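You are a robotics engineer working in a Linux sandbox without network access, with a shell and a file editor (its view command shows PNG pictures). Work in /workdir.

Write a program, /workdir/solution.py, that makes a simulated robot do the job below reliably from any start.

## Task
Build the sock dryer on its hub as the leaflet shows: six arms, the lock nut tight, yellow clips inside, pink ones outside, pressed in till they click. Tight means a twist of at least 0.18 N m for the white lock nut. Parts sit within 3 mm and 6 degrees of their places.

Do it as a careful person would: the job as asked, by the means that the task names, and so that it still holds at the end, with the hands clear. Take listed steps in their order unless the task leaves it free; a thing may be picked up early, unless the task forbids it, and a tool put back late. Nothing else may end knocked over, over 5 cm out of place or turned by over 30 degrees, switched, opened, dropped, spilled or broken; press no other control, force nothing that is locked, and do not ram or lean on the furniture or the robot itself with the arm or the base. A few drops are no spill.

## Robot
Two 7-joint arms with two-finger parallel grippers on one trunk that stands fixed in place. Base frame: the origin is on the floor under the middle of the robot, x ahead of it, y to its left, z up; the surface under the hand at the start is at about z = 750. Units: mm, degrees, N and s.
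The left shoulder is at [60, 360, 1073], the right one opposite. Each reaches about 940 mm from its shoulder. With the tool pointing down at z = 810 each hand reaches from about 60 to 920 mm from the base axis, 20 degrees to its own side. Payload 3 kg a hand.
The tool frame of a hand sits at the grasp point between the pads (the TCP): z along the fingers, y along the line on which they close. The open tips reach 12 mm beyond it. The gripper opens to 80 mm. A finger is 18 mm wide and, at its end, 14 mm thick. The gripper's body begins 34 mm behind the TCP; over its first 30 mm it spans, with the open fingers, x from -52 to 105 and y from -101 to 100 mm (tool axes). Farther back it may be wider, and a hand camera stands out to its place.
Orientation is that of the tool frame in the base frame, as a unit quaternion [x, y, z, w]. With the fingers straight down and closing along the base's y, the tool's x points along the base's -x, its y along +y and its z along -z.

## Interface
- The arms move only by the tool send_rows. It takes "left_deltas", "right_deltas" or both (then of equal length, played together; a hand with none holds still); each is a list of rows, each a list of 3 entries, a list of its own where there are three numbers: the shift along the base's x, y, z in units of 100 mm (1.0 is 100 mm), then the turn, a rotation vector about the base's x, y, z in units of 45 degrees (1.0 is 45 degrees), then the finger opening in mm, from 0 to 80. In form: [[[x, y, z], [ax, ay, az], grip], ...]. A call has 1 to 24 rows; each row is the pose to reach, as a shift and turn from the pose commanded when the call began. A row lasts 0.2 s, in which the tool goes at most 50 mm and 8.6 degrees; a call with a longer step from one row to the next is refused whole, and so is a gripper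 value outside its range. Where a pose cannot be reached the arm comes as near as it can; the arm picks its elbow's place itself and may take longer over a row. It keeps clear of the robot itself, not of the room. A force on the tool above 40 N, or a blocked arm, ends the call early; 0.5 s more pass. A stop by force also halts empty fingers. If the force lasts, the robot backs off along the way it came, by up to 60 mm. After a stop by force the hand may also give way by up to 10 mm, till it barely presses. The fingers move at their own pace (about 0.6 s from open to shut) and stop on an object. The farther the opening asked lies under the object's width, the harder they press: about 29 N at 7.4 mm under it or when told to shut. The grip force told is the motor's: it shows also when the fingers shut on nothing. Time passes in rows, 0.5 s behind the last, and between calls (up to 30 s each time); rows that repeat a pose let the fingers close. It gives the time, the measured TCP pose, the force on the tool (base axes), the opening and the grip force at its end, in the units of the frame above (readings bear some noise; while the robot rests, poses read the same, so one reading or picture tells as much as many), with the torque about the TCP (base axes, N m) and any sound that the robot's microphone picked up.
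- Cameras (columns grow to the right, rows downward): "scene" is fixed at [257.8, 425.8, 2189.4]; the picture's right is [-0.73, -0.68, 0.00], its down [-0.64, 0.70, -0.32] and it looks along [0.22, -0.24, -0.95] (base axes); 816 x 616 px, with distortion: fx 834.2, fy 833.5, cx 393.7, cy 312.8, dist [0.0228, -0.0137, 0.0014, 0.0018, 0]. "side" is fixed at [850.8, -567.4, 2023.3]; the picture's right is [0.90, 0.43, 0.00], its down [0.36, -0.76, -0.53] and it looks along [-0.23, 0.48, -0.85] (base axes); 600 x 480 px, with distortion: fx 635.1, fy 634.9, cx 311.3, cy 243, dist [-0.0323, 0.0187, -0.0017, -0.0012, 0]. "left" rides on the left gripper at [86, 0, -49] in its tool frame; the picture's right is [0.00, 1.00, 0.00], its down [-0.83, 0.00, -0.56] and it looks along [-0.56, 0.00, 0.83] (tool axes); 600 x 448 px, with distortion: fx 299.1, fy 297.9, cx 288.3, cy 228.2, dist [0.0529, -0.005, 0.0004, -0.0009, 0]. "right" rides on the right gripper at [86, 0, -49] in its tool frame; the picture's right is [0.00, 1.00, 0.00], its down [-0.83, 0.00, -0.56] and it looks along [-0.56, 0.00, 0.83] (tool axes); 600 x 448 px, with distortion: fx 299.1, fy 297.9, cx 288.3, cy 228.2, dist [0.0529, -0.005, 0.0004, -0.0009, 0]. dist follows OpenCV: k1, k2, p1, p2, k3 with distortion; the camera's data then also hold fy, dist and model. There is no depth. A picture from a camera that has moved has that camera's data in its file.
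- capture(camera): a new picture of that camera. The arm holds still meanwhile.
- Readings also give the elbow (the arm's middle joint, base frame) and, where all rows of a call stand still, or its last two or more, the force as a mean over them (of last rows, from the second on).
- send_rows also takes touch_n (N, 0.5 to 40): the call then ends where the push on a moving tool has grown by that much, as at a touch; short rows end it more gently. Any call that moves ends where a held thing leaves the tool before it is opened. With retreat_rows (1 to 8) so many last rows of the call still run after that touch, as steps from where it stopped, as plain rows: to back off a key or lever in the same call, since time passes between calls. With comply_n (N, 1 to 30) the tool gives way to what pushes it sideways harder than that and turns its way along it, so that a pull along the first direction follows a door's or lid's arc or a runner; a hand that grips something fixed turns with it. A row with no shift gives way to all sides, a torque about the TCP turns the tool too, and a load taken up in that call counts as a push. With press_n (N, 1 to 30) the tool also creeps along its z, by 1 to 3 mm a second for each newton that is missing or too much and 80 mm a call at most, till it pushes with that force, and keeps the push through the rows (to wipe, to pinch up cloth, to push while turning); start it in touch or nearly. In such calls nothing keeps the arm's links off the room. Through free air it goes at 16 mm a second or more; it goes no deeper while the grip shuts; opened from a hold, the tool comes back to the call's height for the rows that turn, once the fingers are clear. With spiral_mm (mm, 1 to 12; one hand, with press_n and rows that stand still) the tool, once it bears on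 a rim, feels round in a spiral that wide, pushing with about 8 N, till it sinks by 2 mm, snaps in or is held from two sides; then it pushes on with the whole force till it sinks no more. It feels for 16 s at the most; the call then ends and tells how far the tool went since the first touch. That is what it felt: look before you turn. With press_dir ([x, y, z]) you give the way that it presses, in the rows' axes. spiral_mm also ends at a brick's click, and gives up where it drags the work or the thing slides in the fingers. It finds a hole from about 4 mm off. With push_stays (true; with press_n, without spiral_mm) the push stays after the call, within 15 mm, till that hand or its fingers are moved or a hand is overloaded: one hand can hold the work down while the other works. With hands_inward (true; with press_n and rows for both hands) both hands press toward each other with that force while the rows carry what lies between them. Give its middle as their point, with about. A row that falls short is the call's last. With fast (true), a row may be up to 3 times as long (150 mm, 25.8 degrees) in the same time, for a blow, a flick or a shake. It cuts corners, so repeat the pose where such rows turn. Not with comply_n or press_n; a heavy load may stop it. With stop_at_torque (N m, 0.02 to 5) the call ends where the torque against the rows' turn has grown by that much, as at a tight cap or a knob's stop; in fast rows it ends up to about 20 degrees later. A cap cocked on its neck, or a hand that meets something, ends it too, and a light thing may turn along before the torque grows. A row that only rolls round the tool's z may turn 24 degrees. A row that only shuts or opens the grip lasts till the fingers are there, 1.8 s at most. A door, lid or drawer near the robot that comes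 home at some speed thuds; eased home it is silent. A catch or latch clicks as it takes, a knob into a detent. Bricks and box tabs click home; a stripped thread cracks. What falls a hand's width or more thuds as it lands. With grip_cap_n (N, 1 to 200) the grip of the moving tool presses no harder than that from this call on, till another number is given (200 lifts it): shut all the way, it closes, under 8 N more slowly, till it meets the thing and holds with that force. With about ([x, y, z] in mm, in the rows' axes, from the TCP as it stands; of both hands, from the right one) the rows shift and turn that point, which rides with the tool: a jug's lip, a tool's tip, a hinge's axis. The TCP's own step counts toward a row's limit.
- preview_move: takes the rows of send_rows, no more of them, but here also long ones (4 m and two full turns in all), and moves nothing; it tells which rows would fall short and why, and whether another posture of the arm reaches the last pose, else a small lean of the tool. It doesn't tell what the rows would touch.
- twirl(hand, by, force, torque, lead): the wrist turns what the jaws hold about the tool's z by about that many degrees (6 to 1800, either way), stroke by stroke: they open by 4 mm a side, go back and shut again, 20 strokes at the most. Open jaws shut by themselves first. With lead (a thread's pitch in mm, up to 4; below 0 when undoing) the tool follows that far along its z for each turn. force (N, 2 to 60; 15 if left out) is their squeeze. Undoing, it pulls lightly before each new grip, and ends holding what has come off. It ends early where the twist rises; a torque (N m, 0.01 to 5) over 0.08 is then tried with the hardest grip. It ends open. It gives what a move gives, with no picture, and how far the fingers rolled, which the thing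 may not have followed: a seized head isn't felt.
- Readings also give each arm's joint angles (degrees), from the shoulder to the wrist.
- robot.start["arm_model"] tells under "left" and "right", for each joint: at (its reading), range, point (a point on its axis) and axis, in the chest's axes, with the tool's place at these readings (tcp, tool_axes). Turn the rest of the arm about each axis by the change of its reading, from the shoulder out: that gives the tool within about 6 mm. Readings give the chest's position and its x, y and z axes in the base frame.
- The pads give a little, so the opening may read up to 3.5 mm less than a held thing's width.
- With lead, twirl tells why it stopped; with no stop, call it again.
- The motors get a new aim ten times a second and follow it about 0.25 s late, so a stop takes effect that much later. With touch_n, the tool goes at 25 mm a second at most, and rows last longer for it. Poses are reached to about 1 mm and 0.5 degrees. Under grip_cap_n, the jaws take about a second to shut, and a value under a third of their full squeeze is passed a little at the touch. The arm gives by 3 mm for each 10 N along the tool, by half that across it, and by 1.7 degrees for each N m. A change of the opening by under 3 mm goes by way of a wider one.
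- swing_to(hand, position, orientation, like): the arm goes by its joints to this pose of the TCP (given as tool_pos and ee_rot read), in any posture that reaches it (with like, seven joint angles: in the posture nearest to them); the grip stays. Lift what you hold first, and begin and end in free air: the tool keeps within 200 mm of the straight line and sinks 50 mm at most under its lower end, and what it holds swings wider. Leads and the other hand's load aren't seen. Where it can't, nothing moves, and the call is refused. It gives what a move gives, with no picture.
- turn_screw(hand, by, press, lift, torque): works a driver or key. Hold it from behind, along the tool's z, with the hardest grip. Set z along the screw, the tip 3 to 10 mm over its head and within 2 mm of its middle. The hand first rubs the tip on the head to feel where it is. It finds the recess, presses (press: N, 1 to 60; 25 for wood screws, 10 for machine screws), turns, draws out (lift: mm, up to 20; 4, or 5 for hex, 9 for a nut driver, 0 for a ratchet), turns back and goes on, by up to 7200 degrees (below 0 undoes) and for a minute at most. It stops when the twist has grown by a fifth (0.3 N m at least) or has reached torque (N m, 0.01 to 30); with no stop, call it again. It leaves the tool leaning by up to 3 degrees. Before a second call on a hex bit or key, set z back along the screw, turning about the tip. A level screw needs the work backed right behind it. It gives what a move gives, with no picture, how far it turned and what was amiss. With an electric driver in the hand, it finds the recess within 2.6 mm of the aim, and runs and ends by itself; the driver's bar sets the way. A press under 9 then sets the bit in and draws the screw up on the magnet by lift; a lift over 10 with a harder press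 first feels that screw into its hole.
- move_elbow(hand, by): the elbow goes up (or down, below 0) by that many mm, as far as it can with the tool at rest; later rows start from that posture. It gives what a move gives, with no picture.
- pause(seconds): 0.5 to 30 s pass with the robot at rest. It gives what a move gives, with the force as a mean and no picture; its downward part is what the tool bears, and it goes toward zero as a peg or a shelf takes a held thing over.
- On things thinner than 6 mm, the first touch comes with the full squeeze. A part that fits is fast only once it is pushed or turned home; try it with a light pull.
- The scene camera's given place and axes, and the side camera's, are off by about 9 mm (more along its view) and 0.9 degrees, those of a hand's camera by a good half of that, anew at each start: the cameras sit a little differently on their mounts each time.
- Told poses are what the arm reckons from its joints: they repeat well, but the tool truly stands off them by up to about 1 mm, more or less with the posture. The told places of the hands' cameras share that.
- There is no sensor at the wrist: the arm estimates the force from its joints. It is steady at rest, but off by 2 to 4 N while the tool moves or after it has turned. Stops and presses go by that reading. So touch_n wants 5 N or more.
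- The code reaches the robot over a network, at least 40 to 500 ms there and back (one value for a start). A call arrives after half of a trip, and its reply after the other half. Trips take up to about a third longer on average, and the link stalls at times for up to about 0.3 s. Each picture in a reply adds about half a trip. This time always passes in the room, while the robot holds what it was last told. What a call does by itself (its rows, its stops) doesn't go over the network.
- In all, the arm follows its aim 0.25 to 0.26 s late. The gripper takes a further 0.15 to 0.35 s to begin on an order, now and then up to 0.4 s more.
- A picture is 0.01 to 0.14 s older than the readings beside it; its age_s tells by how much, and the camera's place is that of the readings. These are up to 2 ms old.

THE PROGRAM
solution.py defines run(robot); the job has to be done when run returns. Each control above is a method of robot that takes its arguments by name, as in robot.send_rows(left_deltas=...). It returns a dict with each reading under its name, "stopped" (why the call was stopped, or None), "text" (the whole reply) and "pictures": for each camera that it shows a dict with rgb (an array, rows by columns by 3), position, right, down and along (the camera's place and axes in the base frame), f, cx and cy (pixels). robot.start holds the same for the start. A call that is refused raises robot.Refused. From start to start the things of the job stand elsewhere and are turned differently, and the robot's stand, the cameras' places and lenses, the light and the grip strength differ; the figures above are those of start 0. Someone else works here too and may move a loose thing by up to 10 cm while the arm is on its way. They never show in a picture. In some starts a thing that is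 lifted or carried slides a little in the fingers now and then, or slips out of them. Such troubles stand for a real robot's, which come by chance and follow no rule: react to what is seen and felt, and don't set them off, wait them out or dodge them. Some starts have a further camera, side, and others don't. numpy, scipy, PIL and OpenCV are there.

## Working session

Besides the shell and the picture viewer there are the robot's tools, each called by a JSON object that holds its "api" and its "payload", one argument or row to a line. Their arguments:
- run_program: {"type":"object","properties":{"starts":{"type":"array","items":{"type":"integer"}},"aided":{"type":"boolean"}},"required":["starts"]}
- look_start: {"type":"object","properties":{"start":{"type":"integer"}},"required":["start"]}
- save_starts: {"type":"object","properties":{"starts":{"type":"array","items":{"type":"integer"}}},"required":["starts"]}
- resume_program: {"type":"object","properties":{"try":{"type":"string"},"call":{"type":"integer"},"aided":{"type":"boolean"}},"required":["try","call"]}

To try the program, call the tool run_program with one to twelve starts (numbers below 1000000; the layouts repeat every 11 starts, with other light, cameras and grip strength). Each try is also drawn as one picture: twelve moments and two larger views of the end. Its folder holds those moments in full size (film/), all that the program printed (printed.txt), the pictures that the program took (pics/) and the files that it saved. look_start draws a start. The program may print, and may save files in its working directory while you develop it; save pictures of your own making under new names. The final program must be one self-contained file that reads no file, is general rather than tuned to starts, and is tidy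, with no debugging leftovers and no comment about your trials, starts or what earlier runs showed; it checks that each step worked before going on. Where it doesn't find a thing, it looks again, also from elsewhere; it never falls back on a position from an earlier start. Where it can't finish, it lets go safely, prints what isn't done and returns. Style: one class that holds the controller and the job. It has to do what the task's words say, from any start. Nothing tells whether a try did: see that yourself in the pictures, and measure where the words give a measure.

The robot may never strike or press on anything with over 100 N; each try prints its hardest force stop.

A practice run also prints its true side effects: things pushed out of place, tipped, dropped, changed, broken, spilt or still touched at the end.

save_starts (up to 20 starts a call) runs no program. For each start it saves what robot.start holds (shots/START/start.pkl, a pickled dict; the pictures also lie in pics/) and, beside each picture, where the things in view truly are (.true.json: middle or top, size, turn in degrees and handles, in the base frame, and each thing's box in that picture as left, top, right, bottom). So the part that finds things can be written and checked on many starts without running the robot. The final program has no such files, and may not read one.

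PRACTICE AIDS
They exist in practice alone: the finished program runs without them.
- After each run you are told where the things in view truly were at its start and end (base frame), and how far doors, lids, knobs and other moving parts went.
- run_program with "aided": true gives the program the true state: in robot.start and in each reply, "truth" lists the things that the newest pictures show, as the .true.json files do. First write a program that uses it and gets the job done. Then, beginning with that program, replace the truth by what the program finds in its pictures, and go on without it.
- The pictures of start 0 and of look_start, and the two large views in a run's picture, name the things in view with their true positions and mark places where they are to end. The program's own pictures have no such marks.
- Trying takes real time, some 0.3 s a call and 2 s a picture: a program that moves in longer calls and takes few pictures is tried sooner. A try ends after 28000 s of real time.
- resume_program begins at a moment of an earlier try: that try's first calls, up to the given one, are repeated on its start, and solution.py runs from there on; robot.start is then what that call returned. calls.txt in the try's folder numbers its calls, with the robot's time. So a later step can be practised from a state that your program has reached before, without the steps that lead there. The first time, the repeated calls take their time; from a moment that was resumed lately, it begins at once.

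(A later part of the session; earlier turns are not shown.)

```bash
cd /workdir && cat dev/build.py && cat src/a_geom.py src/b_models.py
```

```text
"""build.py [final | extra files...]: writes solution.py"""
import sys,glob
final='final' in sys.argv
text=''.join(open(f).read() for f in sorted(glob.glob('/workdir/src/*.py')))
if final:
    text=''.join(l for l in text.splitlines(True) if '#DEV' not in l)
else:
    text+=open('/workdir/dev/wrap.py').read()+''.join(open(f).read() for f in sys.argv[1:])
open('/workdir/solution.py','w').write(text); compile(text,'s','exec'); print(len(text.splitlines()),'lines')
"""Builds the sock dryer on its hub: six arms, the lock nut, six yellow clips, six pink clips.

Lengths are in mm and angles in degrees. A pose is a 4 x 4 matrix in the base frame. Every part is a
union of convex solids, which serves both to fit it to pictures and to keep the hands clear of it.
"""
from contextlib import suppress
from itertools import product
from types import SimpleNamespace

import cv2
import numpy as np
from scipy.optimize import linear_sum_assignment
from scipy.spatial import ConvexHull, cKDTree
from scipy.spatial.transform import Rotation


# ---------------------------------------------------------------- poses

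def shift(x=0.0, y=0.0, z=0.0):
    pose = np.eye(4)
    pose[:3, 3] = x, y, z
    return pose


def turn(axis, angle):
    i, j = {"x": (1, 2), "y": (2, 0), "z": (0, 1)}[axis]
    pose = np.eye(4)
    pose[i, i] = pose[j, j] = np.cos(np.radians(angle))
    pose[j, i] = np.sin(np.radians(angle))
    pose[i, j] = -pose[j, i]
    return pose


def from_vector(vector):
    """The pose of a shift and a rotation vector."""
    pose = shift(*vector[:3])
    pose[:3, :3] = cv2.Rodrigues(np.radians(np.asarray(vector[3:], float)))[0]
    return pose


def to_vector(pose):
    return np.r_[pose[:3, 3], Rotation.from_matrix(pose[:3, :3]).as_rotvec(degrees=True)]


def inverse(pose):
    return np.linalg.inv(pose)


def apply(pose, points):
    return np.asarray(points, float) @ pose[:3, :3].T + pose[:3, 3]


def unit(vectors):
    return vectors / np.maximum(np.linalg.norm(vectors, axis=-1, keepdims=True), 1e-9)


def wrap(angle, period=360.0):
    return (angle + period / 2) % period - period / 2


def bearing(vector):
    return float(np.degrees(np.arctan2(vector[1], vector[0])))


def angle_between(a, b):
    return float(np.degrees(np.arccos(np.clip(unit(np.asarray(a, float)) @ unit(np.asarray(b, float)), -1, 1))))


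def gap(a, b):
    """Distance and angle between two poses."""
    vector = to_vector(inverse(a) @ b)
    return np.linalg.norm(vector[:3]), np.linalg.norm(vector[3:])


# ---------------------------------------------------------------- shapes

def ring(radius, z, x=0.0, sides=24):
    angles = 2 * np.pi * (np.arange(sides) + 0.5) / sides
    radius *= 3 / (1 + 2 * np.cos(np.pi / sides))
    return np.c_[x + radius * np.cos(angles), radius * np.sin(angles), np.full(sides, z)]


def drum(radius, low, high, x=0.0, sides=24):
    return np.vstack([ring(radius, low, x, sides), ring(radius, high, x, sides)])


def box(xs, ys, zs):
    return np.array(list(product(xs, ys, zs)), float)


def make_shape(solids, rims=(), spacing=2.0):
    """Face planes and edge samples of convex solids. rims: (ring, side it is seen from) of holes."""
    planes, edges = [], []
    for number, corners in enumerate(solids):
        hull = ConvexHull(corners)
        planes.append(np.unique(hull.equations.round(6), axis=0))
        for face, (triangle, others) in enumerate(zip(hull.simplices, hull.neighbors)):
            for k, other in enumerate(others):
                normals = hull.equations[[face, other], :3]
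                if other > face and normals[0] @ normals[1] < 0.9999:
                    edges.append((*corners[np.delete(triangle, k)], *normals, number))
    for points, side in rims:
        edges += [(a, b, [0, 0, side], [0, 0, side], -1) for a, b in zip(points, np.roll(points, 1, 0))]
    rows = []
    for a, b, first, second, number in edges:
        count = max(1, round(np.linalg.norm(b - a) / spacing))
        rows += [np.r_[a + (b - a) * (k + 0.5) / count, unit(b - a), first, second, number] for k in range(count)]
    rows = np.array(rows)
    for number, faces in enumerate(planes):
        buried = (rows[:, :3] @ faces[:, :3].T + faces[:, 3]).max(1) < 0.45
        rows = rows[~buried | (rows[:, 12] == number) | (rows[:, 12] < 0)]
    cloud = rows[np.unique((rows[:, :3] / 4).round(), axis=0, return_index=True)[1], :3]
    return SimpleNamespace(solids=solids, planes=planes, cloud=cloud, points=rows[:, :3],
                           boxes=np.array([(corners.min(0), corners.max(0)) for corners in solids]),
                           along=rows[:, 3:6], first=rows[:, 6:9], second=rows[:, 9:12],
                           sharp=(rows[:, 12] < 0) | ((rows[:, 6:9] * rows[:, 9:12]).sum(1) < 0.8))


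def entry(faces, eye, points):
    """Where the sight lines to the points enter a solid, as a share of their length; infinite if they miss it."""
    slope = (points - eye) @ faces[:, :3].T
    slope[np.abs(slope) < 1e-9] = 1e-9
    cut = -(faces[:, :3] @ eye + faces[:, 3]) / slope
    enter, leave = np.where(slope < 0, cut, 0).max(1), np.where(slope > 0, cut, np.inf).min(1)
    return np.where(enter < leave, enter, np.inf)


def blocked(shape, eye, points, reach):
    """Whether the shape lies on the sight lines to the points, within reach times their length."""
    return np.min([entry(faces, eye, points) for faces in shape.planes], 0) < reach


def visible_edges(shape, eye):
    """The edge samples seen from eye (shape frame), and which of them lie on the outline."""
    sight = unit(eye - shape.points)
    first, second = (shape.first * sight).sum(1) > 0, (shape.second * sight).sum(1) > 0
    index = np.flatnonzero((first != second) | (first & second & shape.sharp))
    lifted = shape.points[index] + 0.3 * unit(shape.first[index] + shape.second[index])
    seen = ~blocked(shape, eye, lifted, 1.0)
    return index[seen], ~blocked(shape, eye, lifted[seen], np.inf)


# ---------------------------------------------------------------- the kit and the hand

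TABLE_Z = 750.0
FREE_Z = TABLE_Z + 320
JIG_HEIGHT, JIG_RADIUS, JIG_THICKNESS = 78.0, 157.0, 12.0
STUD_TOP, THREAD_LEAD, NUT_TORQUE = 31.7, 2.5, 0.34
ARM_RADIUS, PIN_RADIUS, ARM_TOP, ROOT_TOP = 85.0, 29.0, 15.5, 15.9
NUT_DRAG = 1.2  # how far the nut swings the arms about their pins as it is screwed down
HOLE_AT = {"yellow": 0.0, "pink": 52.0}
PEG_LENGTH, RACK_TOP = 9.0, 16.0
DOWN = turn("y", 180)
PAD, APPROACH = shift(z=3), shift(z=-40)
MEETING = shift(470, 0, TABLE_Z + JIG_HEIGHT + 210)
LIMB_RADIUS = 62.0
SIGHT = 520.0
DETOUR = 60.0
PLAIN = SimpleNamespace(pitches=(12, 24), skews=(), spare=1.0)
USUAL = SimpleNamespace(pitches=(12, 24, 34, 44), skews=(15, 30, 45), spare=1.0)
TIGHT = SimpleNamespace(pitches=(6, 12, 18, 24, 30, 37, 44, 54, 64), skews=(10, 20, 30, 38, 45), spare=0.3)
PATIENCE, STRAY = 14, 2.3
LOOSE, FLAT, SNUG = (12, 12, 12, 25, 25, 25), (8, 8, 0.01, 0.01, 0.01, 25), (0.8, 0.8, 0.01, 0.01, 0.01, 3)
HANDS = {"left": 1, "right": -1}


def hub_shape(*stand):
    """The origin is on the top of the round stand; x runs along a slot."""
    outline = [(21.1, 2.0, 14.9), (41.5, 13.8, 14.9), (43.0, 8.0, 14.9)]
    outline += [(x, y, z) for x, y in ((19.4, 2.8), (40.7, 15.1), (43.0, 8.0)) for z in (3.9, 11.2)]
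    wedge = [(x, side * y, z) for x, y, z in outline for side in (1, -1)]
    stud = np.vstack([drum(6.75, 3.9, STUD_TOP - 1.5), ring(5.45, STUD_TOP)])
    solids = [*stand, drum(44, 0, 3.9, sides=48), stud]
    solids += [apply(turn("z", 30 + 60 * k), wedge) for k in range(6)]
    return make_shape(solids, [(apply(turn("z", 60 * k), ring(1.45, 13, 29, 8)), 1) for k in range(6)], 3.0)


def arm_shape():
    """The origin is under the inner hole; x points to the outer end."""
    solids = [box((-64, -39), (-7, 7), (3.9, ROOT_TOP)), box((-39, 52), (-7, 7), (0, ARM_TOP)),
              drum(10.45, 0, ARM_TOP), drum(10.45, 0, ARM_TOP, 52)]
    holes = [(2.8, 3.9, ROOT_TOP, -56), (3.2, 0, ARM_TOP, 0), (3.2, 0, ARM_TOP, 52)]
    return make_shape(solids, [(ring(radius, z, x, 16), side) for radius, low, high, x in holes
                               for z, side in ((low, -1), (high, 1))])


def clip_shape():
    """The origin is under the collar, the peg points down and the tails spread along x."""
    def slab(outline):
        return np.array([(x, y, z) for x, z in outline for y in (-6, 6)], float)

    tail = ((11.4, 7.5), (8.4, 7.5), (1, 28), (1, 29.5), (6.6, 29.5))
    solids = [slab([(side * x, z) for x, z in tail]) for side in (1, -1)]
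    solids += [slab([(side * x, z) for x, z in ((6.6, 29.5), (6, 41.5), (3.4, 54)) for side in (1, -1)]),
               drum(6.5, 0, 2, sides=20), drum(1.8, 2, 29.5, sides=12),
               np.vstack([drum(2.9, 3 - PEG_LENGTH, 0, sides=12), ring(1.8, -PEG_LENGTH, sides=12)])]
    return make_shape(solids, spacing=1.5)


def leaflet_face(across, up):
    """Points on the leaflet's sloping face. The origin is the middle of its foot."""
    return np.array([(0.47 * b, a, 0.883 * b) for a in across for b in up])


def patch(half, z, spacing):
    steps = np.arange(-half, half + 0.1, spacing)
    return box(steps, steps, [z])


def hand_boxes(opening):
    """Lower and upper corners, in the tool frame, of boxes round the fingers (six) and the hand."""
    finger = np.array([[(-9, 0, -6), (9, 14, 12)], [(-10, 8, -16), (10, 21, -6)], [(-11, 12, -34), (11, 26, -16)]])
    finger = finger + [0, opening / 2, 0]
    body = [[(-22, -102, -112), (22, 101, -34)], [(-52, -16, -82), (-22, 16, -49)],
            [(68, -16, -84), (106, 16, -49)], [(22, -6, -98), (75, 6, -68)], [(-46, -46, -260), (46, 46, -108)]]
    return np.concatenate([finger, np.sort(finger * [1, -1, 1], axis=1), body])


def site(point, yaw, width, cost=0, tilt=0, slack=16, skew=0, play=0, rolls=(), over=2.5, seats=True):
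    """A place to grip a part, the fingers closing along yaw and tilt from slack more than its width.

    The hand may come in askew by up to skew, or rolled; shutting it then turns the part, all but the play.
    The fingertips stay over what the part lies on. seats tells whether it can be mounted from this grip."""
    return SimpleNamespace(point=point, axis=(turn("z", yaw) @ turn("y", tilt))[:3, 0], width=width, cost=cost,
                           slack=slack, skew=skew, play=play, rolls=rolls, over=over, seats=seats)


HUB = hub_shape()
JIG = hub_shape(drum(JIG_RADIUS, -JIG_THICKNESS, 0, sides=96))
STAND = make_shape([drum(JIG_RADIUS, -JIG_THICKNESS, 0)], spacing=20.0)
LEG_TOPS = np.array([turn("z", angle) @ shift(125) for angle in (30, 150, 270)])
LEGS = make_shape([apply(top, drum(radius, -JIG_HEIGHT, high)) for top in LEG_TOPS
                   for radius, high in ((8.5, -JIG_THICKNESS), (22, 3 - JIG_HEIGHT))], spacing=5.0)
CLIP = clip_shape()
LEAFLET = make_shape([np.vstack([box((0, 180), (-211, 211), [0]), leaflet_face((-211, 211), [304])])], spacing=8.0)
NUT = make_shape([drum(29, 0, 3.2, sides=48), drum(17.9, 3.2, 20.2, sides=36)])
ARM_SITES = [site((-24, 0, 11.7), 90, 14, skew=45), site((26, 0, 11.7), 90, 14, cost=15, skew=30),
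             site((-50, 0, 11.7), 90, 14, cost=25, skew=20, seats=False),
             site((0, 0, 11.7), 90, 21, cost=30, skew=45, play=15, seats=False),
             site((52, 0, 11.7), 90, 21, cost=35, skew=20, play=15, seats=False),
             site((-0.8, 0, 8), 0, 126.5, seats=False)]
ARM_SITES += [site((along, 0, ARM_TOP / 2), 0, ARM_TOP, cost=20, tilt=90, skew=skew, seats=False)
              for along, skew in ((-24, 45), (0, 45), (26, 30), (52, 0))]
CLIP_SITES = [site((0, 0, 38 + higher), yaw, width, cost + 3 * higher, slack=10, play=play) for higher in (0, 5)
              for yaw, width, cost, play in ((90, 12, 0, 0), (0, 13, 15, 0), (43, 17.5, 35, 5), (137, 17.5, 35, 5))]
CLIP_SITES += [site((0, 0, 14), 90, 12, cost=20, skew=20, seats=False), site((0, 0, 8), 0, 22.8, cost=20, seats=False),
               site((0, 0, 30), 90, 12, cost=30, skew=45, seats=False),
               site((0, 0, 35), 0, 13.5, cost=30, skew=38, seats=False),
               site((0, 0, 22.5), 0, 63, cost=50, tilt=90, skew=10, play=10, slack=12, seats=False)]
NUT_SITES = [site((0, 0, 15), yaw, 36, rolls=(-12, -7, 7, 12), over=3.5) for yaw in range(0, 180, 15)]
NUT_SITES += [site((0, 0, 1.6), yaw, 58, cost=40, seats=False) for yaw in range(0, 180, 15)]
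CLIP_TRAITS = dict(shape=CLIP, count=6, stands=RACK_TOP, middle=(0, 0, 27), size=(12, 12), yaws=(0, 60, 120),
                   sites=CLIP_SITES, alike=(0, 180), hover=17.0,
                   lies=[np.eye(4), turn("x", 90), turn("y", 99), turn("x", 180)])
KINDS = {
    "arm": SimpleNamespace(name="arm", shape=arm_shape(), colour="teal", count=6, stands=0.0, middle=(-1, 0, 8),
                           size=(126, 15), yaws=(0, 180), sites=ARM_SITES, alike=(0,), hover=20.0,
                           lies=[turn("x", roll) for roll in (0, 90, 180, 270)]),
    "nut": SimpleNamespace(name="lock nut", shape=NUT, colour="white", count=1, stands=0.0, middle=(0, 0, 8),
                           size=(50, 50), yaws=(0,), alike=range(0, 360, 30), hover=14.0,
                           sites=NUT_SITES, lies=[turn("x", roll) for roll in (0, 123, 180)]),
    "yellow": SimpleNamespace(name="yellow clip", colour="yellow", **CLIP_TRAITS),
    "pink": SimpleNamespace(name="pink clip", colour="pink", **CLIP_TRAITS),
}


def make_seats():
    """The places of the parts in the leaflet's order, each relative to the hub or to the arm on another seat."""
    def seat(name, local, base=None):
        return SimpleNamespace(kind=KINDS[name], local=local, base=base, part=None, final=True, cost=0.0)

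    arms = [seat("arm", turn("z", angle) @ shift(ARM_RADIUS)) for angle in range(0, 360, 60)]
    clips = [seat(name, shift(along, 0, ARM_TOP), arm) for name, along in HOLE_AT.items() for arm in arms]
    return arms + [seat("nut", shift(z=STUD_TOP))] + clips


def swung(pose, angle):
    """An arm's pose, turned about its pin."""
    return pose @ shift(PIN_RADIUS - ARM_RADIUS) @ turn("z", angle) @ shift(ARM_RADIUS - PIN_RADIUS)
```

```bash
cd /workdir && cat src/c_vision.py
```

```text
# ---------------------------------------------------------------- pictures

def make_shot(picture, mount=None):
    """A picture with its camera. mount corrects the told pose of the camera."""
    told = shift(*picture["position"])
    left, _, right = np.linalg.svd(np.array([picture["right"], picture["down"], picture["along"]], float).T)
    told[:3, :3] = left @ right
    rgb = cv2.GaussianBlur(np.asarray(picture["rgb"], np.float32), (0, 0), 0.7)
    return SimpleNamespace(told=told, pose=told if mount is None else told @ mount, rgb=rgb, masks={},
                           focal=np.array([picture["f"], picture.get("fy", picture["f"])], float),
                           centre=np.array([picture["cx"], picture["cy"]], float),
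                           dist=np.r_[picture.get("dist", []), np.zeros(5)][:5],
                           hidden=np.zeros(rgb.shape[:2], np.uint8))


def project(shot, points):
    local = (np.asarray(points, float) - shot.pose[:3, 3]) @ shot.pose[:3, :3]
    depth = np.maximum(local[..., 2], 1e-3)
    x, y = np.clip(local[..., 0] / depth, -2, 2), np.clip(local[..., 1] / depth, -2, 2)
    k1, k2, p1, p2, k3 = shot.dist
    r = np.minimum(x * x + y * y, 2.5)
    gain = 1 + r * (k1 + r * (k2 + r * k3))
    bent = [x * gain + 2 * p1 * x * y + p2 * (r + 2 * x * x), y * gain + p1 * (r + 2 * y * y) + 2 * p2 * x * y]
    return np.stack(bent, -1) * shot.focal + shot.centre


def sample(image, pixels, outside=0):
    """The image at a list or a grid of pixels."""
    grid = np.asarray(pixels, np.float32)
    if grid.ndim == 2:
        return sample(image, grid[None], outside)[0] if len(grid) else np.zeros((0,) + image.shape[2:])
    return cv2.remap(image, grid, None, cv2.INTER_LINEAR, borderValue=outside)


def silhouette(shot, shape, pose, grow=0):
    mask = np.zeros(shot.hidden.shape, np.uint8)
    for corners in shape.solids:
        points = apply(pose, corners)
        ahead = (points - shot.pose[:3, 3]) @ shot.pose[:3, 2] > 5
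        if ahead.sum() > 2:
            hull = cv2.convexHull((project(shot, points[ahead]) * 8).astype(np.int32))
            cv2.fillConvexPoly(mask, hull, 1, shift=3)
    return cv2.dilate(mask, np.ones((2 * grow + 1,) * 2, np.uint8)) if grow else mask


def match_edges(shot, shape, pose, reach, colour=None):
    """Looks across each visible edge for its place in the picture, up to reach pixels away.

    With a colour it takes only the outline and looks for the end of that colour's mask."""
    index, outline = visible_edges(shape, apply(inverse(pose), shot.pose[:3, 3]))
    if colour:
        index = index[outline]
    points = apply(pose, shape.points[index])
    pixels = project(shot, points)
    keep = np.all((pixels > 6) & (pixels < np.array(shot.hidden.shape[::-1]) - 7), 1)
    keep &= sample(shot.hidden, pixels, 1) == 0
    index, points, pixels = index[keep], points[keep], pixels[keep]
    along = unit(project(shot, points + 0.2 * shape.along[index] @ pose[:3, :3].T) - pixels)
    across = along[:, ::-1] * [1, -1]
    outward = project(shot, points + 0.2 * (shape.first + shape.second)[index] @ pose[:3, :3].T) - pixels
    across[(across * outward).sum(1) < 0] *= -1
    found = SimpleNamespace(shot=shot, points=shape.points[index], across=across, pixels=pixels, weight=np.zeros(0))
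    if not len(index):
        return found
    steps = np.arange(-reach - 1.5, reach + 1.6, 0.5)
    grid = pixels[:, None] + steps[None, :, None] * across[:, None]
    image = shot.masks[colour] if colour else shot.rgb
    profile = sum(sample(image, grid + side * along[:, None]) for side in (-0.8, 0.8)) / 2
    slope = profile[:, :-2] - profile[:, 2:]
    slope = (slope[:, :-2] + 2 * slope[:, 1:-1] + slope[:, 2:]) / 4
    strength = np.maximum(slope, 0) * 60 if colour else np.linalg.norm(slope, axis=2)
    before, middle, after = strength[:, :-2], strength[:, 1:-1], strength[:, 2:]
    steps = steps[3:-3]
    merit = np.where((middle >= before) & (middle > after) & (middle > 3.5),
                     np.sqrt(middle) * np.exp(-0.5 * (steps / reach) ** 2), 0)
    at = np.arange(len(index)), merit.argmax(1)
    bend = np.minimum(before[at] - 2 * middle[at] + after[at], -1e-6)
    offset = steps[at[1]] + np.clip(0.25 * (before[at] - after[at]) / bend, -0.25, 0.25)
    found.pixels = pixels + offset[:, None] * across
    found.weight = np.where(merit[at] > 0, np.minimum(middle[at] / 15, 1), 0)
    return found


def misfit(found, pose):
    return ((project(found.shot, apply(pose, found.points)) - found.pixels) * found.across).sum(1)


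def improve(residuals, weight, guess, spread, scale, rounds=2):
    """Robust Gauss-Newton steps; spread is how far each unknown is expected to lie from zero."""
    prior = 1 / np.asarray(spread, float) ** 2
    for _ in range(rounds):
        error = residuals(guess)
        slopes = np.array([residuals(guess + step) - error for step in 0.01 * np.eye(len(guess))]) / 0.01
        weighted = slopes * weight / (1 + (error / scale) ** 2)
        guess = guess - np.linalg.solve(weighted @ slopes.T + np.diag(prior), weighted @ error + prior * guess)
    return guess


def fit(shots, shape, pose, frame, spread, colour=None, coarse=(), fine=(3, 2, 2)):
    """Moves a shape along and about the axes of frame till its edges lie on those of the pictures.

    Returns the pose and the share of its edges that the pictures confirm."""
    rest, change = inverse(frame) @ pose, np.zeros(6)
    for reach, mask in [(reach, colour) for reach in coarse] + [(reach, None) for reach in fine]:
        found = [match_edges(shot, shape, frame @ from_vector(change) @ rest, reach, mask) for shot in shots]
        weight = np.concatenate([each.weight for each in found])
        if len(weight) < 12:
            return pose, 0.0

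        def residuals(vector):
            moved = frame @ from_vector(vector) @ rest
            return np.concatenate([misfit(each, moved) for each in found])

        change = improve(residuals, weight, change, spread, reach / 3)
    agreement = np.exp(-0.5 * (residuals(change) / 0.8) ** 2) * (weight > 0)
    return frame @ from_vector(change) @ rest, float(agreement.mean())


def tints(shot):
    """Logarithms of red and of blue over green, which shade and exposure hardly change."""
    red, green, blue = np.log(shot.rgb + 3).transpose(2, 0, 1)
    return red - green, blue - green


def colour_cast(shot):
    """The camera's colour cast, told by the wood and by the bench's mat."""
    red, blue = tints(shot)
    lit = (shot.rgb[..., 1] > 40) & (shot.rgb.max(2) < 250)
    wood = lit & (red > 0.1) & (red < 0.4) & (blue < -0.22) & (blue > -0.65)
    mat = lit & (red < -0.55) & (np.abs(blue + 0.05) < 0.17)
    return np.array([np.median(red[wood]) - 0.225 if wood.sum() > 3000 else np.nan,
                     np.median(blue[mat]) + 0.035 if mat.sum() > 15000 else np.nan])


def add_masks(shot, cast, on_wood=False):
    """Sorts the pixels by colour. Where wood is known to be the background, any cool tint is teal."""
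    red, blue = (tint - offset for tint, offset in zip(tints(shot), cast))
    bright = shot.rgb.max(2)
    teal = (red < -0.5) & (blue > 0.025) & (bright > 20) | (red < -0.3) & (blue > 0.04) & (bright > 140)
    yellow = (blue < -0.42 - 1.2 * red) & (blue < -0.6) | (blue < -0.25 - 2.2 * red) & (blue < -0.42) & (bright > 170)
    masks = {"wood": (red > 0.1) & (red < 0.45) & (blue < -0.2) & (blue > -0.7),
             "mat": (red < -0.25) & (blue < 0.025) & (blue > -0.2),
             "teal": teal & (blue < 0.22) | on_wood & (red < -0.22),
             "white": (np.abs(red) < 0.12) & (np.abs(blue) < 0.16) & (bright > 55),
             "yellow": (red > 0) & (red < 0.36) & yellow & (bright > 25),
             "pink": (red > 0.36) & (blue > -0.08) & (bright > 30)}
    shot.masks = {name: mask.astype(np.float32) for name, mask in masks.items()}


def coverage(shot, shape, pose, colour):
    """Of a shape's silhouette: the share in view, the share of that in colour, and the colour round it."""
    pixels = project(shot, apply(pose, shape.points))
    in_view = float(np.mean(sample(shot.hidden, pixels, 1) == 0))
    if in_view == 0:
        return 0.0, 0.0, 1.0
    inside = silhouette(shot, shape, pose)
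    around = cv2.dilate(inside, np.ones((9, 9), np.uint8)) - cv2.dilate(inside, np.ones((3, 3), np.uint8))
    shares = [cv2.mean(shot.masks[colour], area & ~shot.hidden)[0] for area in (inside, around)]
    return in_view, *shares


def sight_lines(shot, pixels):
    matrix = np.array([[shot.focal[0], 0, shot.centre[0]], [0, shot.focal[1], shot.centre[1]], [0, 0, 1]])
    flat = cv2.undistortPoints(np.asarray(pixels, float).reshape(-1, 1, 2), matrix, shot.dist)[:, 0]
    return unit(np.c_[flat, np.ones(len(flat))]) @ shot.pose[:3, :3].T


def ground(shot, pixels, z):
    """Where the sight lines of pixels meet the level z, at most 2.5 m away."""
    rays = sight_lines(shot, pixels)
    length = np.minimum((z - shot.pose[2, 3]) / np.minimum(rays[:, 2], -1e-3), 2500)
    return shot.pose[:3, 3] + rays * length[:, None]


def shadow(shot, shape, pose):
    """The coarse silhouette of a large shape, which may reach behind the camera."""
    rows, columns = shot.hidden.shape
    pixels = np.stack(np.meshgrid(np.arange(1.5, columns, 4), np.arange(1.5, rows, 4)), -1)
    eye = apply(inverse(pose), shot.pose[:3, 3])
    mask = blocked(shape, eye, eye + sight_lines(shot, pixels) @ pose[:3, :3], np.inf).reshape(pixels.shape[:2])
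    return cv2.dilate(cv2.resize(mask.astype(np.uint8), (columns, rows)), np.ones((5, 5), np.uint8))


def vote(shots, colour, levels, low, high, size, cell=2.0, most=8):
    """Places between the corners low and high where, seen from above, a bar of this size has the colour.

    Returns (score, pose) pairs, the best first."""
    length, width = size
    half = int((length / 2 + 22) / cell) + 1
    xs, ys = (np.arange(a - half * cell, b + half * cell, cell) for a, b in zip(low[:2], high[:2]))
    grid = np.stack(np.meshgrid(xs, ys, [0.0], indexing="ij"), -1)[:, :, 0]
    evidence = np.zeros(grid.shape[:2] + (2,), np.float32)
    for shot, z in product(shots, levels):
        pixels = project(shot, grid + [0, 0, z])
        known = sample(shot.hidden, pixels, 1) == 0
        evidence += np.dstack([sample(shot.masks[colour], pixels) * known, known]) / len(levels)
    dx, dy = np.mgrid[-half:half + 1, -half:half + 1] * cell
    yaws = np.arange(0, 180, 7.5) if length > width else [0.0]
    scores = []
    for yaw in np.radians(yaws):
        along, across = dx * np.cos(yaw) + dy * np.sin(yaw), dy * np.cos(yaw) - dx * np.sin(yaw)
        distance = np.hypot(np.maximum(np.abs(along) - (length - width) / 2, 0), across) - width / 2
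        shares = []
        for area in (distance < 0, (distance > 7) & (distance < 20)):
            mean = cv2.filter2D(evidence, -1, (area / area.sum()).astype(np.float32), borderType=cv2.BORDER_CONSTANT)
            shares.append(mean[..., 0] / np.maximum(mean[..., 1] + 0.05, 0.6))
        scores.append(shares[0] - shares[1])
    best, which = np.max(scores, 0), np.argmax(scores, 0)
    places = []
    while len(places) < most and best.max() > 0.3:
        at = np.unravel_index(best.argmax(), best.shape)
        pose = shift(*grid[at][:2], np.mean(levels)) @ turn("z", yaws[which[at]])
        places.append((float(best[at]), pose))
        local = apply(inverse(pose), grid)
        best[np.hypot(np.maximum(np.abs(local[..., 0]) - 0.6 * (length - width), 0), local[..., 1]) < width + 8] = 0
    return places


def slot_yaw(shot, frame, radii):
    """How far the hub's slots, empty or with arms in them, are turned in a frame: the wedges are redder."""
    angles = np.radians(np.arange(0, 360, 0.5))
    circle = np.c_[np.cos(angles), np.sin(angles), np.zeros(len(angles))]
    red = sum(sample(shot.rgb, project(shot, apply(frame, radius * circle)))[:, 0] for radius in radii)
    return np.degrees(np.angle(-(red * np.exp(6j * angles)).sum())) / 6


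def find_leaflet(shots, jig):
    """The leaflet's pose: white along the border of its face, the mat before and beside its foot."""
    shots = [SimpleNamespace(**{**vars(shot), "hidden": shot.hidden | shadow(shot, STAND, jig)}) for shot in shots]
    paper = np.vstack([leaflet_face(np.linspace(-200, 200, 11), (8, 25)), leaflet_face((-203, 203), (50, 90, 140))])
    mat = np.vstack([box((-10, -25), np.linspace(-200, 200, 11), [0]), box((-2, 5, 12), (-232, 232), [0])])
    yaw, out, aside, best = 0.0, 270.0, 0.0, 0.0
    foot = shift(*jig[:3, 3]) @ shift(z=-JIG_HEIGHT)
    for yaws, outs, asides in ((np.arange(-48, 49, 4), np.arange(-180, 181, 10), np.arange(-240, 241, 20)),
                               (np.arange(-4, 4.1, 1), np.arange(-12, 13, 3), np.arange(-40, 41, 5))):
        offsets = box(out + outs, aside + asides, [0])
        for angle in yaw + yaws:
            score = 0
            for colour, points in (("white", paper), ("mat", mat)):
                places = apply(foot @ turn("z", angle), offsets[:, None] + points)
                votes = seen = 0
                for shot in shots:
                    pixels = project(shot, places)
                    known = sample(shot.hidden, pixels, 1) == 0
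                    votes, seen = votes + known * (2 * sample(shot.masks[colour], pixels) - 1), seen + known
                score = score + (votes / np.maximum(seen, 1)).mean(1) / 2
            if score.max() > best:
                best, yaw, (out, aside, _) = score.max(), angle, offsets[score.argmax()]
    pose = foot @ turn("z", yaw) @ shift(out, aside)
    return fit(shots, LEAFLET, pose, pose, (15, 15, 0.01, 0.01, 0.01, 3), "white", (16, 8, 4))[0]


def find_legs(shots, jig):
    """The stand's pose, turned on by one slot if that is where the screws of its legs show in the wood."""
    def contrast(pose):
        spots = np.array([apply(pose @ top, np.vstack([(0, 0, 0), ring(10, 0, sides=6)])) for top in LEG_TOPS])
        wood = np.concatenate([sample(shot.masks["wood"], project(shot, spots)) for shot in shots])
        return np.maximum(wood[:, 1:].min(1) - wood[:, 0], 0).sum()

    return max(jig, jig @ turn("z", 60), key=contrast)


def stand_places(shots):
    """Places where the pictures show a wooden disc with the mat round it, the likeliest first."""
    level = TABLE_Z + JIG_HEIGHT
    plain = [SimpleNamespace(**{**vars(shot), "hidden": (shot.masks["wood"] + shot.masks["mat"] == 0).astype(np.uint8)})
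             for shot in shots]
    places = []
    for score, pose in vote(plain, "wood", [level], (300, -350), (850, 350), (305, 305), 5, 4):
        around = apply(pose, ring(JIG_RADIUS + 30, 0, sides=72))
        mat = np.max([sample(shot.masks["mat"], project(shot, around)) for shot in shots], 0).mean()
        if mat > 0.3:
            places.append((score + mat, pose[:3, 3]))
    return [place for _, place in sorted(places, key=lambda each: -each[0])]


def find_hub(shot, near, spread):
    """The pose of the stand with the hub as one picture shows it, or None."""
    places = vote([shot], "white", [near[2] + 12], near - spread, near + spread, (84, 84), 1.5, 2)
    best = 0.68, None
    for (_, place), yaw in product(places, range(0, 60, 10)):
        pose = shift(z=-12) @ place @ turn("z", yaw)
        pose, _ = fit([shot], HUB, pose, pose, (5, 5, 5, 0.1, 0.1, 5), fine=(6, 4, 2))
        pose, agreement = fit([shot], JIG, pose, pose, (5, 5, 5, 0.7, 0.7, 5), fine=(6, 4, 2, 2))
        best = max(best, (agreement, pose), key=lambda found: found[0])
    return best[1]


def told_mount(tools, cameras):
    """Where the robot reckons the camera on the hand, and by how much its told places stand off that."""
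    tools, cameras = np.array(tools), np.array(cameras)
    terms = np.vstack([np.c_[tool[:3, :3], np.eye(3)] for tool in tools] + [0.2 * np.eye(6)[3:]])
    solution = np.linalg.lstsq(terms, np.r_[(cameras - tools)[:, :3, 3].ravel(), 0, 0, 0], rcond=None)[0]
    mount = shift(*solution[:3])
    mount[:3, :3] = Rotation.from_matrix((inverse(tools) @ cameras)[:, :3, :3]).mean().as_matrix()
    return mount, solution[3:]


def true_mount(found, correction, jig):
    """The camera's offset from its told pose, and the stand's pose, from edges found in several pictures."""
    def posed(vector):
        for each, sag in zip(found, vector[12:].reshape(-1, 3)):
            each.shot.pose = shift(*sag) @ correction @ each.shot.told @ from_vector(vector[:6])
        return jig @ from_vector(vector[6:12])

    def residuals(vector):
        pose = posed(vector)
        return np.concatenate([misfit(each, pose) for each in found])

    spread = [5, 5, 5, 0.6, 0.6, 0.6, 30, 30, 0.1, 0.02, 0.02, 10] + [0.06] * 3 * len(found)
    guess = np.zeros(len(spread))
    for scale in (30, 1, 0.6):
        guess = improve(residuals, np.concatenate([each.weight for each in found]), guess, spread, scale, 3)
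        found = [match_edges(each.shot, JIG, posed(guess), 2) for each in found]
    return from_vector(guess[:6]), jig @ shift(*guess[6:9]) @ turn("z", guess[11])


def refit(shots, kind, guesses, spread, frame=None, coarse=(8, 5, 3)):
    """The best fit of a part from several first guesses: its pose, and a score from 0 to 1."""
    best = guesses[0], 0.0
    for guess in guesses:
        about = shift(*apply(guess, kind.middle)) if frame is None else frame
        pose, agreement = fit(shots, kind.shape, guess, about, spread, kind.colour, coarse, (2, 2))
        in_view, coloured, _ = np.transpose([coverage(shot, kind.shape, pose, kind.colour) for shot in shots])
        score = agreement * np.average(coloured, weights=in_view + 1e-6)
        if score > best[1]:
            best = pose, score
    return best


def guess_lies(shots, evidence, kind, point, count=16):
    """The poses near a point that best suit each picture's evidence for a part, all turned differently."""
    def backing(points):
        return sum(sample(image, project(shot, points)) for shot, image in zip(shots, evidence))

    places = point + box(*[np.arange(-60, 61, 5)] * 2, np.arange(-9, 52, 5))
    places = places[np.argsort(-backing(places))[:600]]
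    points = (kind.shape.cloud - kind.middle)[::len(kind.shape.cloud) // 40]
    slopes = [np.eye(4)] + [turn(axis, angle) for axis, angle in product("xy", (-25, 25))]
    turns, scores = [], []
    for lie, slope, yaw in product(kind.lies, slopes, range(0, 360, 12)):
        turns.append(turn("z", yaw) @ slope @ lie)
        scores.append(backing(places[:, None] + apply(turns[-1], points)).mean(1) + slope[2, 2])
    turns, scores = np.array(turns), np.array(scores)
    for _ in range(count):
        which, where = np.unravel_index(scores.argmax(), scores.shape)
        yield shift(*places[where]) @ turns[which] @ shift(*np.negative(kind.middle))
        for yaw in kind.alike:
            scores[(turns * (turns[which] @ turn("z", yaw))).sum((1, 2)) > 3.5] = -np.inf


def guess_poses(shot, kind, unexplained):
    """For each place where the unexplained colour suggests an upright part, the poses to try."""
    _, labels, stats, _ = cv2.connectedComponentsWithStats(unexplained)
    foot = TABLE_Z + kind.stands
    for label in 1 + np.flatnonzero((stats[1:, 4] > 60) & (stats[1:, 4] < 60000)):
        pixels = np.argwhere(labels == label)[::5, ::-1]
        points = ground(shot, pixels, foot + kind.middle[2])
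        distance = np.median(np.linalg.norm(points - shot.pose[:3, 3], axis=1))
        if distance > SIGHT or stats[label, 4] * (distance / shot.focal[0]) ** 2 < 0.4 * np.prod(kind.size):
            continue
        levels = foot + kind.middle[2] * np.array([0.3, 0.8, 1.3, 1.8])
        low, high = np.percentile(points, [1, 99], axis=0)
        if max(high - low) < 400:
            for _, place in vote([shot], kind.colour, levels, low, high, kind.size, most=2 * kind.count):
                yield [shift(*place[:2, 3], foot) @ turn("z", bearing(place[:, 0]) + yaw) for yaw in kind.yaws]
```

```bash
cd /workdir && cat src/d_kin.py; ls runs/013_start21 runs/013_start21/film
```

```text
# ---------------------------------------------------------------- the robot's arms

def make_chain(start, hand):
    model = start["arm_model"][hand]
    chest, tool = shift(*start["chest position"]), shift(*model["tcp"])
    chest[:3, :3], tool[:3, :3] = np.transpose(start["chest axes"]), np.transpose(model["tool_axes"])
    return SimpleNamespace(at=np.array(model["at"]), limits=np.array(model["range"]), tool=chest @ tool,
                           points=apply(chest, model["point"]), axes=unit(model["axis"] @ chest[:3, :3].T))


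def forward(chain, joints):
    """Tool axes, tool place, joint places and joint axes for each row of joint angles."""
    rotation, offset = np.tile(np.eye(3), (len(joints), 1, 1)), np.zeros((len(joints), 3))
    points, axes = [], []
    for point, axis, angles in zip(chain.points, chain.axes, np.radians(joints - chain.at).T):
        points.append(rotation @ point + offset)
        axes.append(rotation @ axis)
        cross, angles = np.cross(np.eye(3), axis), angles[:, None, None]
        rotation = rotation @ (np.eye(3) + np.sin(angles) * cross + (1 - np.cos(angles)) * (cross @ cross))
        offset = points[-1] - rotation @ point
    return rotation @ chain.tool[:3, :3], rotation @ chain.tool[:3, 3] + offset, np.stack(points, 1), np.stack(axes, 1)


def heading(pose):
    """The turn about the vertical of a tool that points more or less down."""
    return np.degrees(np.arctan2(-pose[..., 1, 0] - pose[..., 0, 1], pose[..., 1, 1] - pose[..., 0, 0]))


def postures(chain, poses, spare=1.0):
    """Joint angles for tool poses, elbow up, and which of them are reached with room to spare."""
    poses = np.array(poses)
    low = chain.limits[:, 0] + [5, 5, 5, 28, 5, 36, 5] + spare * np.array([5, 5, 5, 16, 5, 12, 18])
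    high = chain.limits[:, 1] - 5 - spare * np.array([5, 5, 5, 3, 5, 8, 18])
    sense, middle = np.sign(chain.axes[0, 2]), chain.limits[6].mean()
    wrist = poses[:, :3, 3] - 200 * poses[:, :3, 2] - chain.points[0]
    around = np.degrees(np.arctan2(wrist[:, 1], wrist[:, 0]))
    joints = np.tile([0.0, 25, 0, 105, 0, 50, 0], (len(poses), 1))
    joints[:, 0], joints[:, 6] = sense * around, middle + wrap(sense * (around - heading(poses)) - middle)
    for step in range(24):
        axes, place, points, directions = forward(chain, joints)
        twist = np.cross(axes, poses[:, :3, :3], axis=1).sum(2) / 2
        error = np.c_[(poses[:, :3, 3] - place) / 300, twist]
        slopes = np.concatenate([np.cross(directions, place[:, None] - points) / 300, directions], 2)
        pull = np.diag([0, 0, 0.05 if step < 14 else 0, 0, 0, 0, 0])
        change = np.linalg.solve(slopes @ slopes.transpose(0, 2, 1) + pull + 0.002 * np.eye(7),
                                 slopes @ error[..., None] - (np.radians(joints) @ pull)[..., None])[..., 0]
        change /= np.maximum(np.abs(change).max(1, keepdims=True) / 0.4, 1)
        joints = joints + np.degrees(change)
        free = middle + wrap(joints[:, 6] - middle)
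        joints = np.clip(joints, low, high)
        if step < 12:
            joints[:, 6] = free
    aligned = np.einsum("nij,nij->n", axes, poses[:, :3, :3]) > 2.99
    return joints, aligned & (np.linalg.norm(error, axis=1) < 0.002) & (np.abs(joints[:, 2]) < 25)


def between(a, b, share):
    """A pose part of the way from a to b."""
    return a @ from_vector(share * to_vector(inverse(a) @ b))


def box_distance(points, boxes):
    """The least distance from points to boxes; below zero if one lies inside."""
    if not len(points):
        return np.inf
    beyond = np.maximum(boxes[:, :1] - points, points - boxes[:, 1:])
    return float((np.linalg.norm(np.maximum(beyond, 0), axis=2) + np.minimum(beyond.max(2), 0)).min())


def box_points(boxes, count=2):
    """A lattice of points in each box; the least of them are its corners."""
    return boxes[:, :1] + box(*[np.linspace(0, 1, count)] * 3) * (boxes[:, 1:] - boxes[:, :1])


def shares(distance, angle, pace=45.0):
    """How much of a move is done after each row; a longer one begins and ends at half speed."""
    count = int(np.ceil(max(distance / pace, angle / 7.4)))
    return np.r_[(np.arange(count) + 0.5) / count, 1] if count > 1 else [1.0]


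def within_reach(chain, pose):
    """The pose, drawn toward or away from the shoulder till the arm is neither stretched nor folded."""
    _, shoulder, _, elbow, _, wrist, flange = chain.points
    span = np.linalg.norm(elbow - shoulder) + np.linalg.norm(wrist - elbow) - 8
    for _ in range(3):
        out = apply(pose, (0, 0, (wrist - chain.tool[:3, 3]) @ chain.tool[:3, 2])) - shoulder
        along = out @ pose[:3, 2]
        across = np.linalg.norm(out - along * pose[:3, 2]) - np.linalg.norm(np.cross(flange - wrist, chain.axes[6]))
        length = np.hypot(along, across)
        pose = shift(*(np.clip(length, 0.42 * span, span) - length) * unit(out[:2])) @ pose
    return pose


def route(chain, start, end, joints, goal):
    """Rows along a straight line, the tool turning as it would if the joints went evenly to their goal."""
    def poses(steps):
        frames = np.tile(np.eye(4), (len(steps), 1, 1))
        frames[:, :3, :3] = forward(chain, joints + np.outer(steps, goal - joints))[0]
        frames = frames @ [between(frames[0].T @ start, frames[-1].T @ end, step) for step in steps]
        frames[:, :3, 3] = start[:3, 3] + np.outer(steps, (end - start)[:3, 3])
        return frames

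    rough = poses(np.linspace(0, 1, 7))
    angle = 6.2 * max(gap(a, b)[1] for a, b in zip(rough, rough[1:]))
    return [within_reach(chain, pose) for pose in poses([0, *shares(gap(start, end)[0], angle, 44)])]


def limb_centres(chain, joints):
    """Centres of balls of LIMB_RADIUS that cover the wrist and the forearm."""
    _, _, points, axes = forward(chain, joints)
    wrist, back = points[:, 5], unit(points[:, 3] - points[:, 5])
    return np.stack([wrist + along * back + aside * axes[:, 5]
                     for along, aside in ((0, 0), (0, 65), (0, -65), (90, 65), (90, -65), (180, 0), (270, 0))], 1)


def racked(part):
    """Whether a clip stands in a hole of its rack."""
    return bool(part.kind.stands) and part.pose[2, 2] > 0.98 and abs(part.pose[2, 3] - TABLE_Z - RACK_TOP) < 3


def support(part):
    """The height of what a part rests on."""
    return TABLE_Z + RACK_TOP if racked(part) else max(apply(part.pose, part.kind.shape.points)[:, 2].min(), TABLE_Z)


def grasps(kind, pose, floor, choice):
    """The ways to grip a part that lies at this pose, from a PLAIN, USUAL or TIGHT choice.

    Each has the tool's pose, the way out from it, and hold: the part's pose in the shut hand."""
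    for place, sign in product(kind.sites, (1, -1)):
        closing, centre = sign * pose[:3, :3] @ place.axis, shift(*apply(pose, place.point))
        slope = 90 - angle_between(closing, (0, 0, 1))
        if abs(slope) > 46 or place.width > 70 or centre[2, 3] < floor + place.over or choice is PLAIN and place.cost:
            continue
        down, level = unit(closing[2] * closing - [0, 0, 1]), np.eye(4)
        level[:3, :3] = np.c_[np.cross(closing, down), closing, down]
        pitches = [0] + [side * pitch for pitch in choice.pitches for side in (1, -1)]
        twists = [(0, 0)] + [(side * skew, 0) for skew in choice.skews if skew <= place.skew for side in (1, -1)]
        if choice is not PLAIN:
            twists += [(0, roll) for roll in (place.rolls if abs(slope) < 10 or place.play else [slope])]
        for pitch, (skew, roll) in product(pitches, twists):
            slant, askew = np.radians(np.abs([pitch, skew]))
            opening = min(80, (place.width + place.slack) / np.cos(askew) + (24 - place.play) * np.tan(askew))
            square = level @ turn("y", pitch) @ inverse(PAD)
            tool = level @ turn("x", roll) @ inverse(level) @ square
            lowest = apply(centre @ tool, box((-9, 9), (-opening / 2 - 14, opening / 2 + 14), [12]))[:, 2].min()
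            raised = centre @ shift(z=max(9 * (np.cos(slant) + np.sin(slant) - 1), floor + place.over - lowest))
            shut = raised @ turn("z", np.clip(skew, -place.play, place.play)) @ square
            tool = raised @ turn("z", skew) @ tool
            if (raised - centre)[2, 3] < 11.5:
                yield SimpleNamespace(pose=tool, hold=inverse(shut) @ pose, opening=opening, site=place,
                                      twist=abs(skew) + abs(roll), way=(tool @ APPROACH - tool)[:3, 3],
                                      seats=place.seats and not roll and not (kind is KINDS["nut"] and pitch),
                                      cost=place.cost + 0.4 * abs(pitch) + 0.012 * pitch ** 2 + 1.2 * abs(skew)
                                      + 4 * abs(roll) + abs(slope - roll) * (abs(slope) > 10))


def takeovers(kind, hold, width):
    """The grasps, in a part's frame, by which a second hand can take it out of this hold and then mount it."""
    first = hand_boxes(width + 14)
    for grasp in grasps(kind, np.eye(4), 0, USUAL):
        if grasp.seats and not grasp.twist and not grasp.site.play and (hold @ grasp.pose)[2, 2] < 0.35:
            second, room = hand_boxes(grasp.opening), 30.0
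            for pose in (hold @ grasp.pose @ shift(z=-back) for back in (0, 30, 60, 100)):
                if room > 6:
                    room = min(room, box_distance(apply(pose, np.vstack(box_points(second, 6))), first),
                               box_distance(apply(inverse(pose), np.vstack(box_points(first, 6))), second))
            if room > 6:
                grasp.cost += 3 * max(20 - room, 0)
                yield grasp


def pushes(kind, pose, floor):
    """The ways to push a lying part aside with shut fingers: the point touched, the direction, the tool's poses."""
    leans = np.array([turn("z", yaw) @ DOWN @ turn("y", pitch) @ turn("x", roll)
                      for yaw, pitch, roll in product(range(0, 360, 20), range(-36, 37, 12), (-14, 0, 14))])
    tips = box((-9, 9), (-14, 14), (0, 12)) @ leans[:, :3, :3].transpose(0, 2, 1)
    for place, sign in product(kind.sites, (1, -1)):
        direction = sign * pose[:3, :3] @ place.axis
        if abs(direction[2]) < 0.3:
            direction = unit(direction * [1, 1, 0])
            touch = apply(pose, place.point) - direction * place.width / 2
            tools = leans.copy()
            tools[:, :3, 3] = touch - (tips @ direction).max(1)[:, None] * direction
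            tools[:, 2, 3] = floor + place.over + 1 - tips[..., 2].min(1)
            yield touch, direction, tools


def pushed(kind, pose, touch, push):
    """About where a push at one point leaves a part."""
    lever = (touch - apply(pose, kind.middle)) * [1, 1, 0]
    angle = np.degrees(np.arctan2(np.cross(lever, push)[2], kind.size[0] ** 2 / 14 + lever @ lever))
    return shift(*touch + push) @ turn("z", angle) @ shift(*-touch) @ pose
runs/013_start21:
calls.txt
film
film.png
log.txt
pics
printed.txt
record.pk
solution.py
states.txt

runs/013_start21/film:
00_0s.png
01_30s.png
02_68s.png
03_103s.png
04_137s.png
05_202s.png
06_255s.png
07_354s.png
08_525s.png
09_695s.png
10_953s.png
11_1041s.png
```

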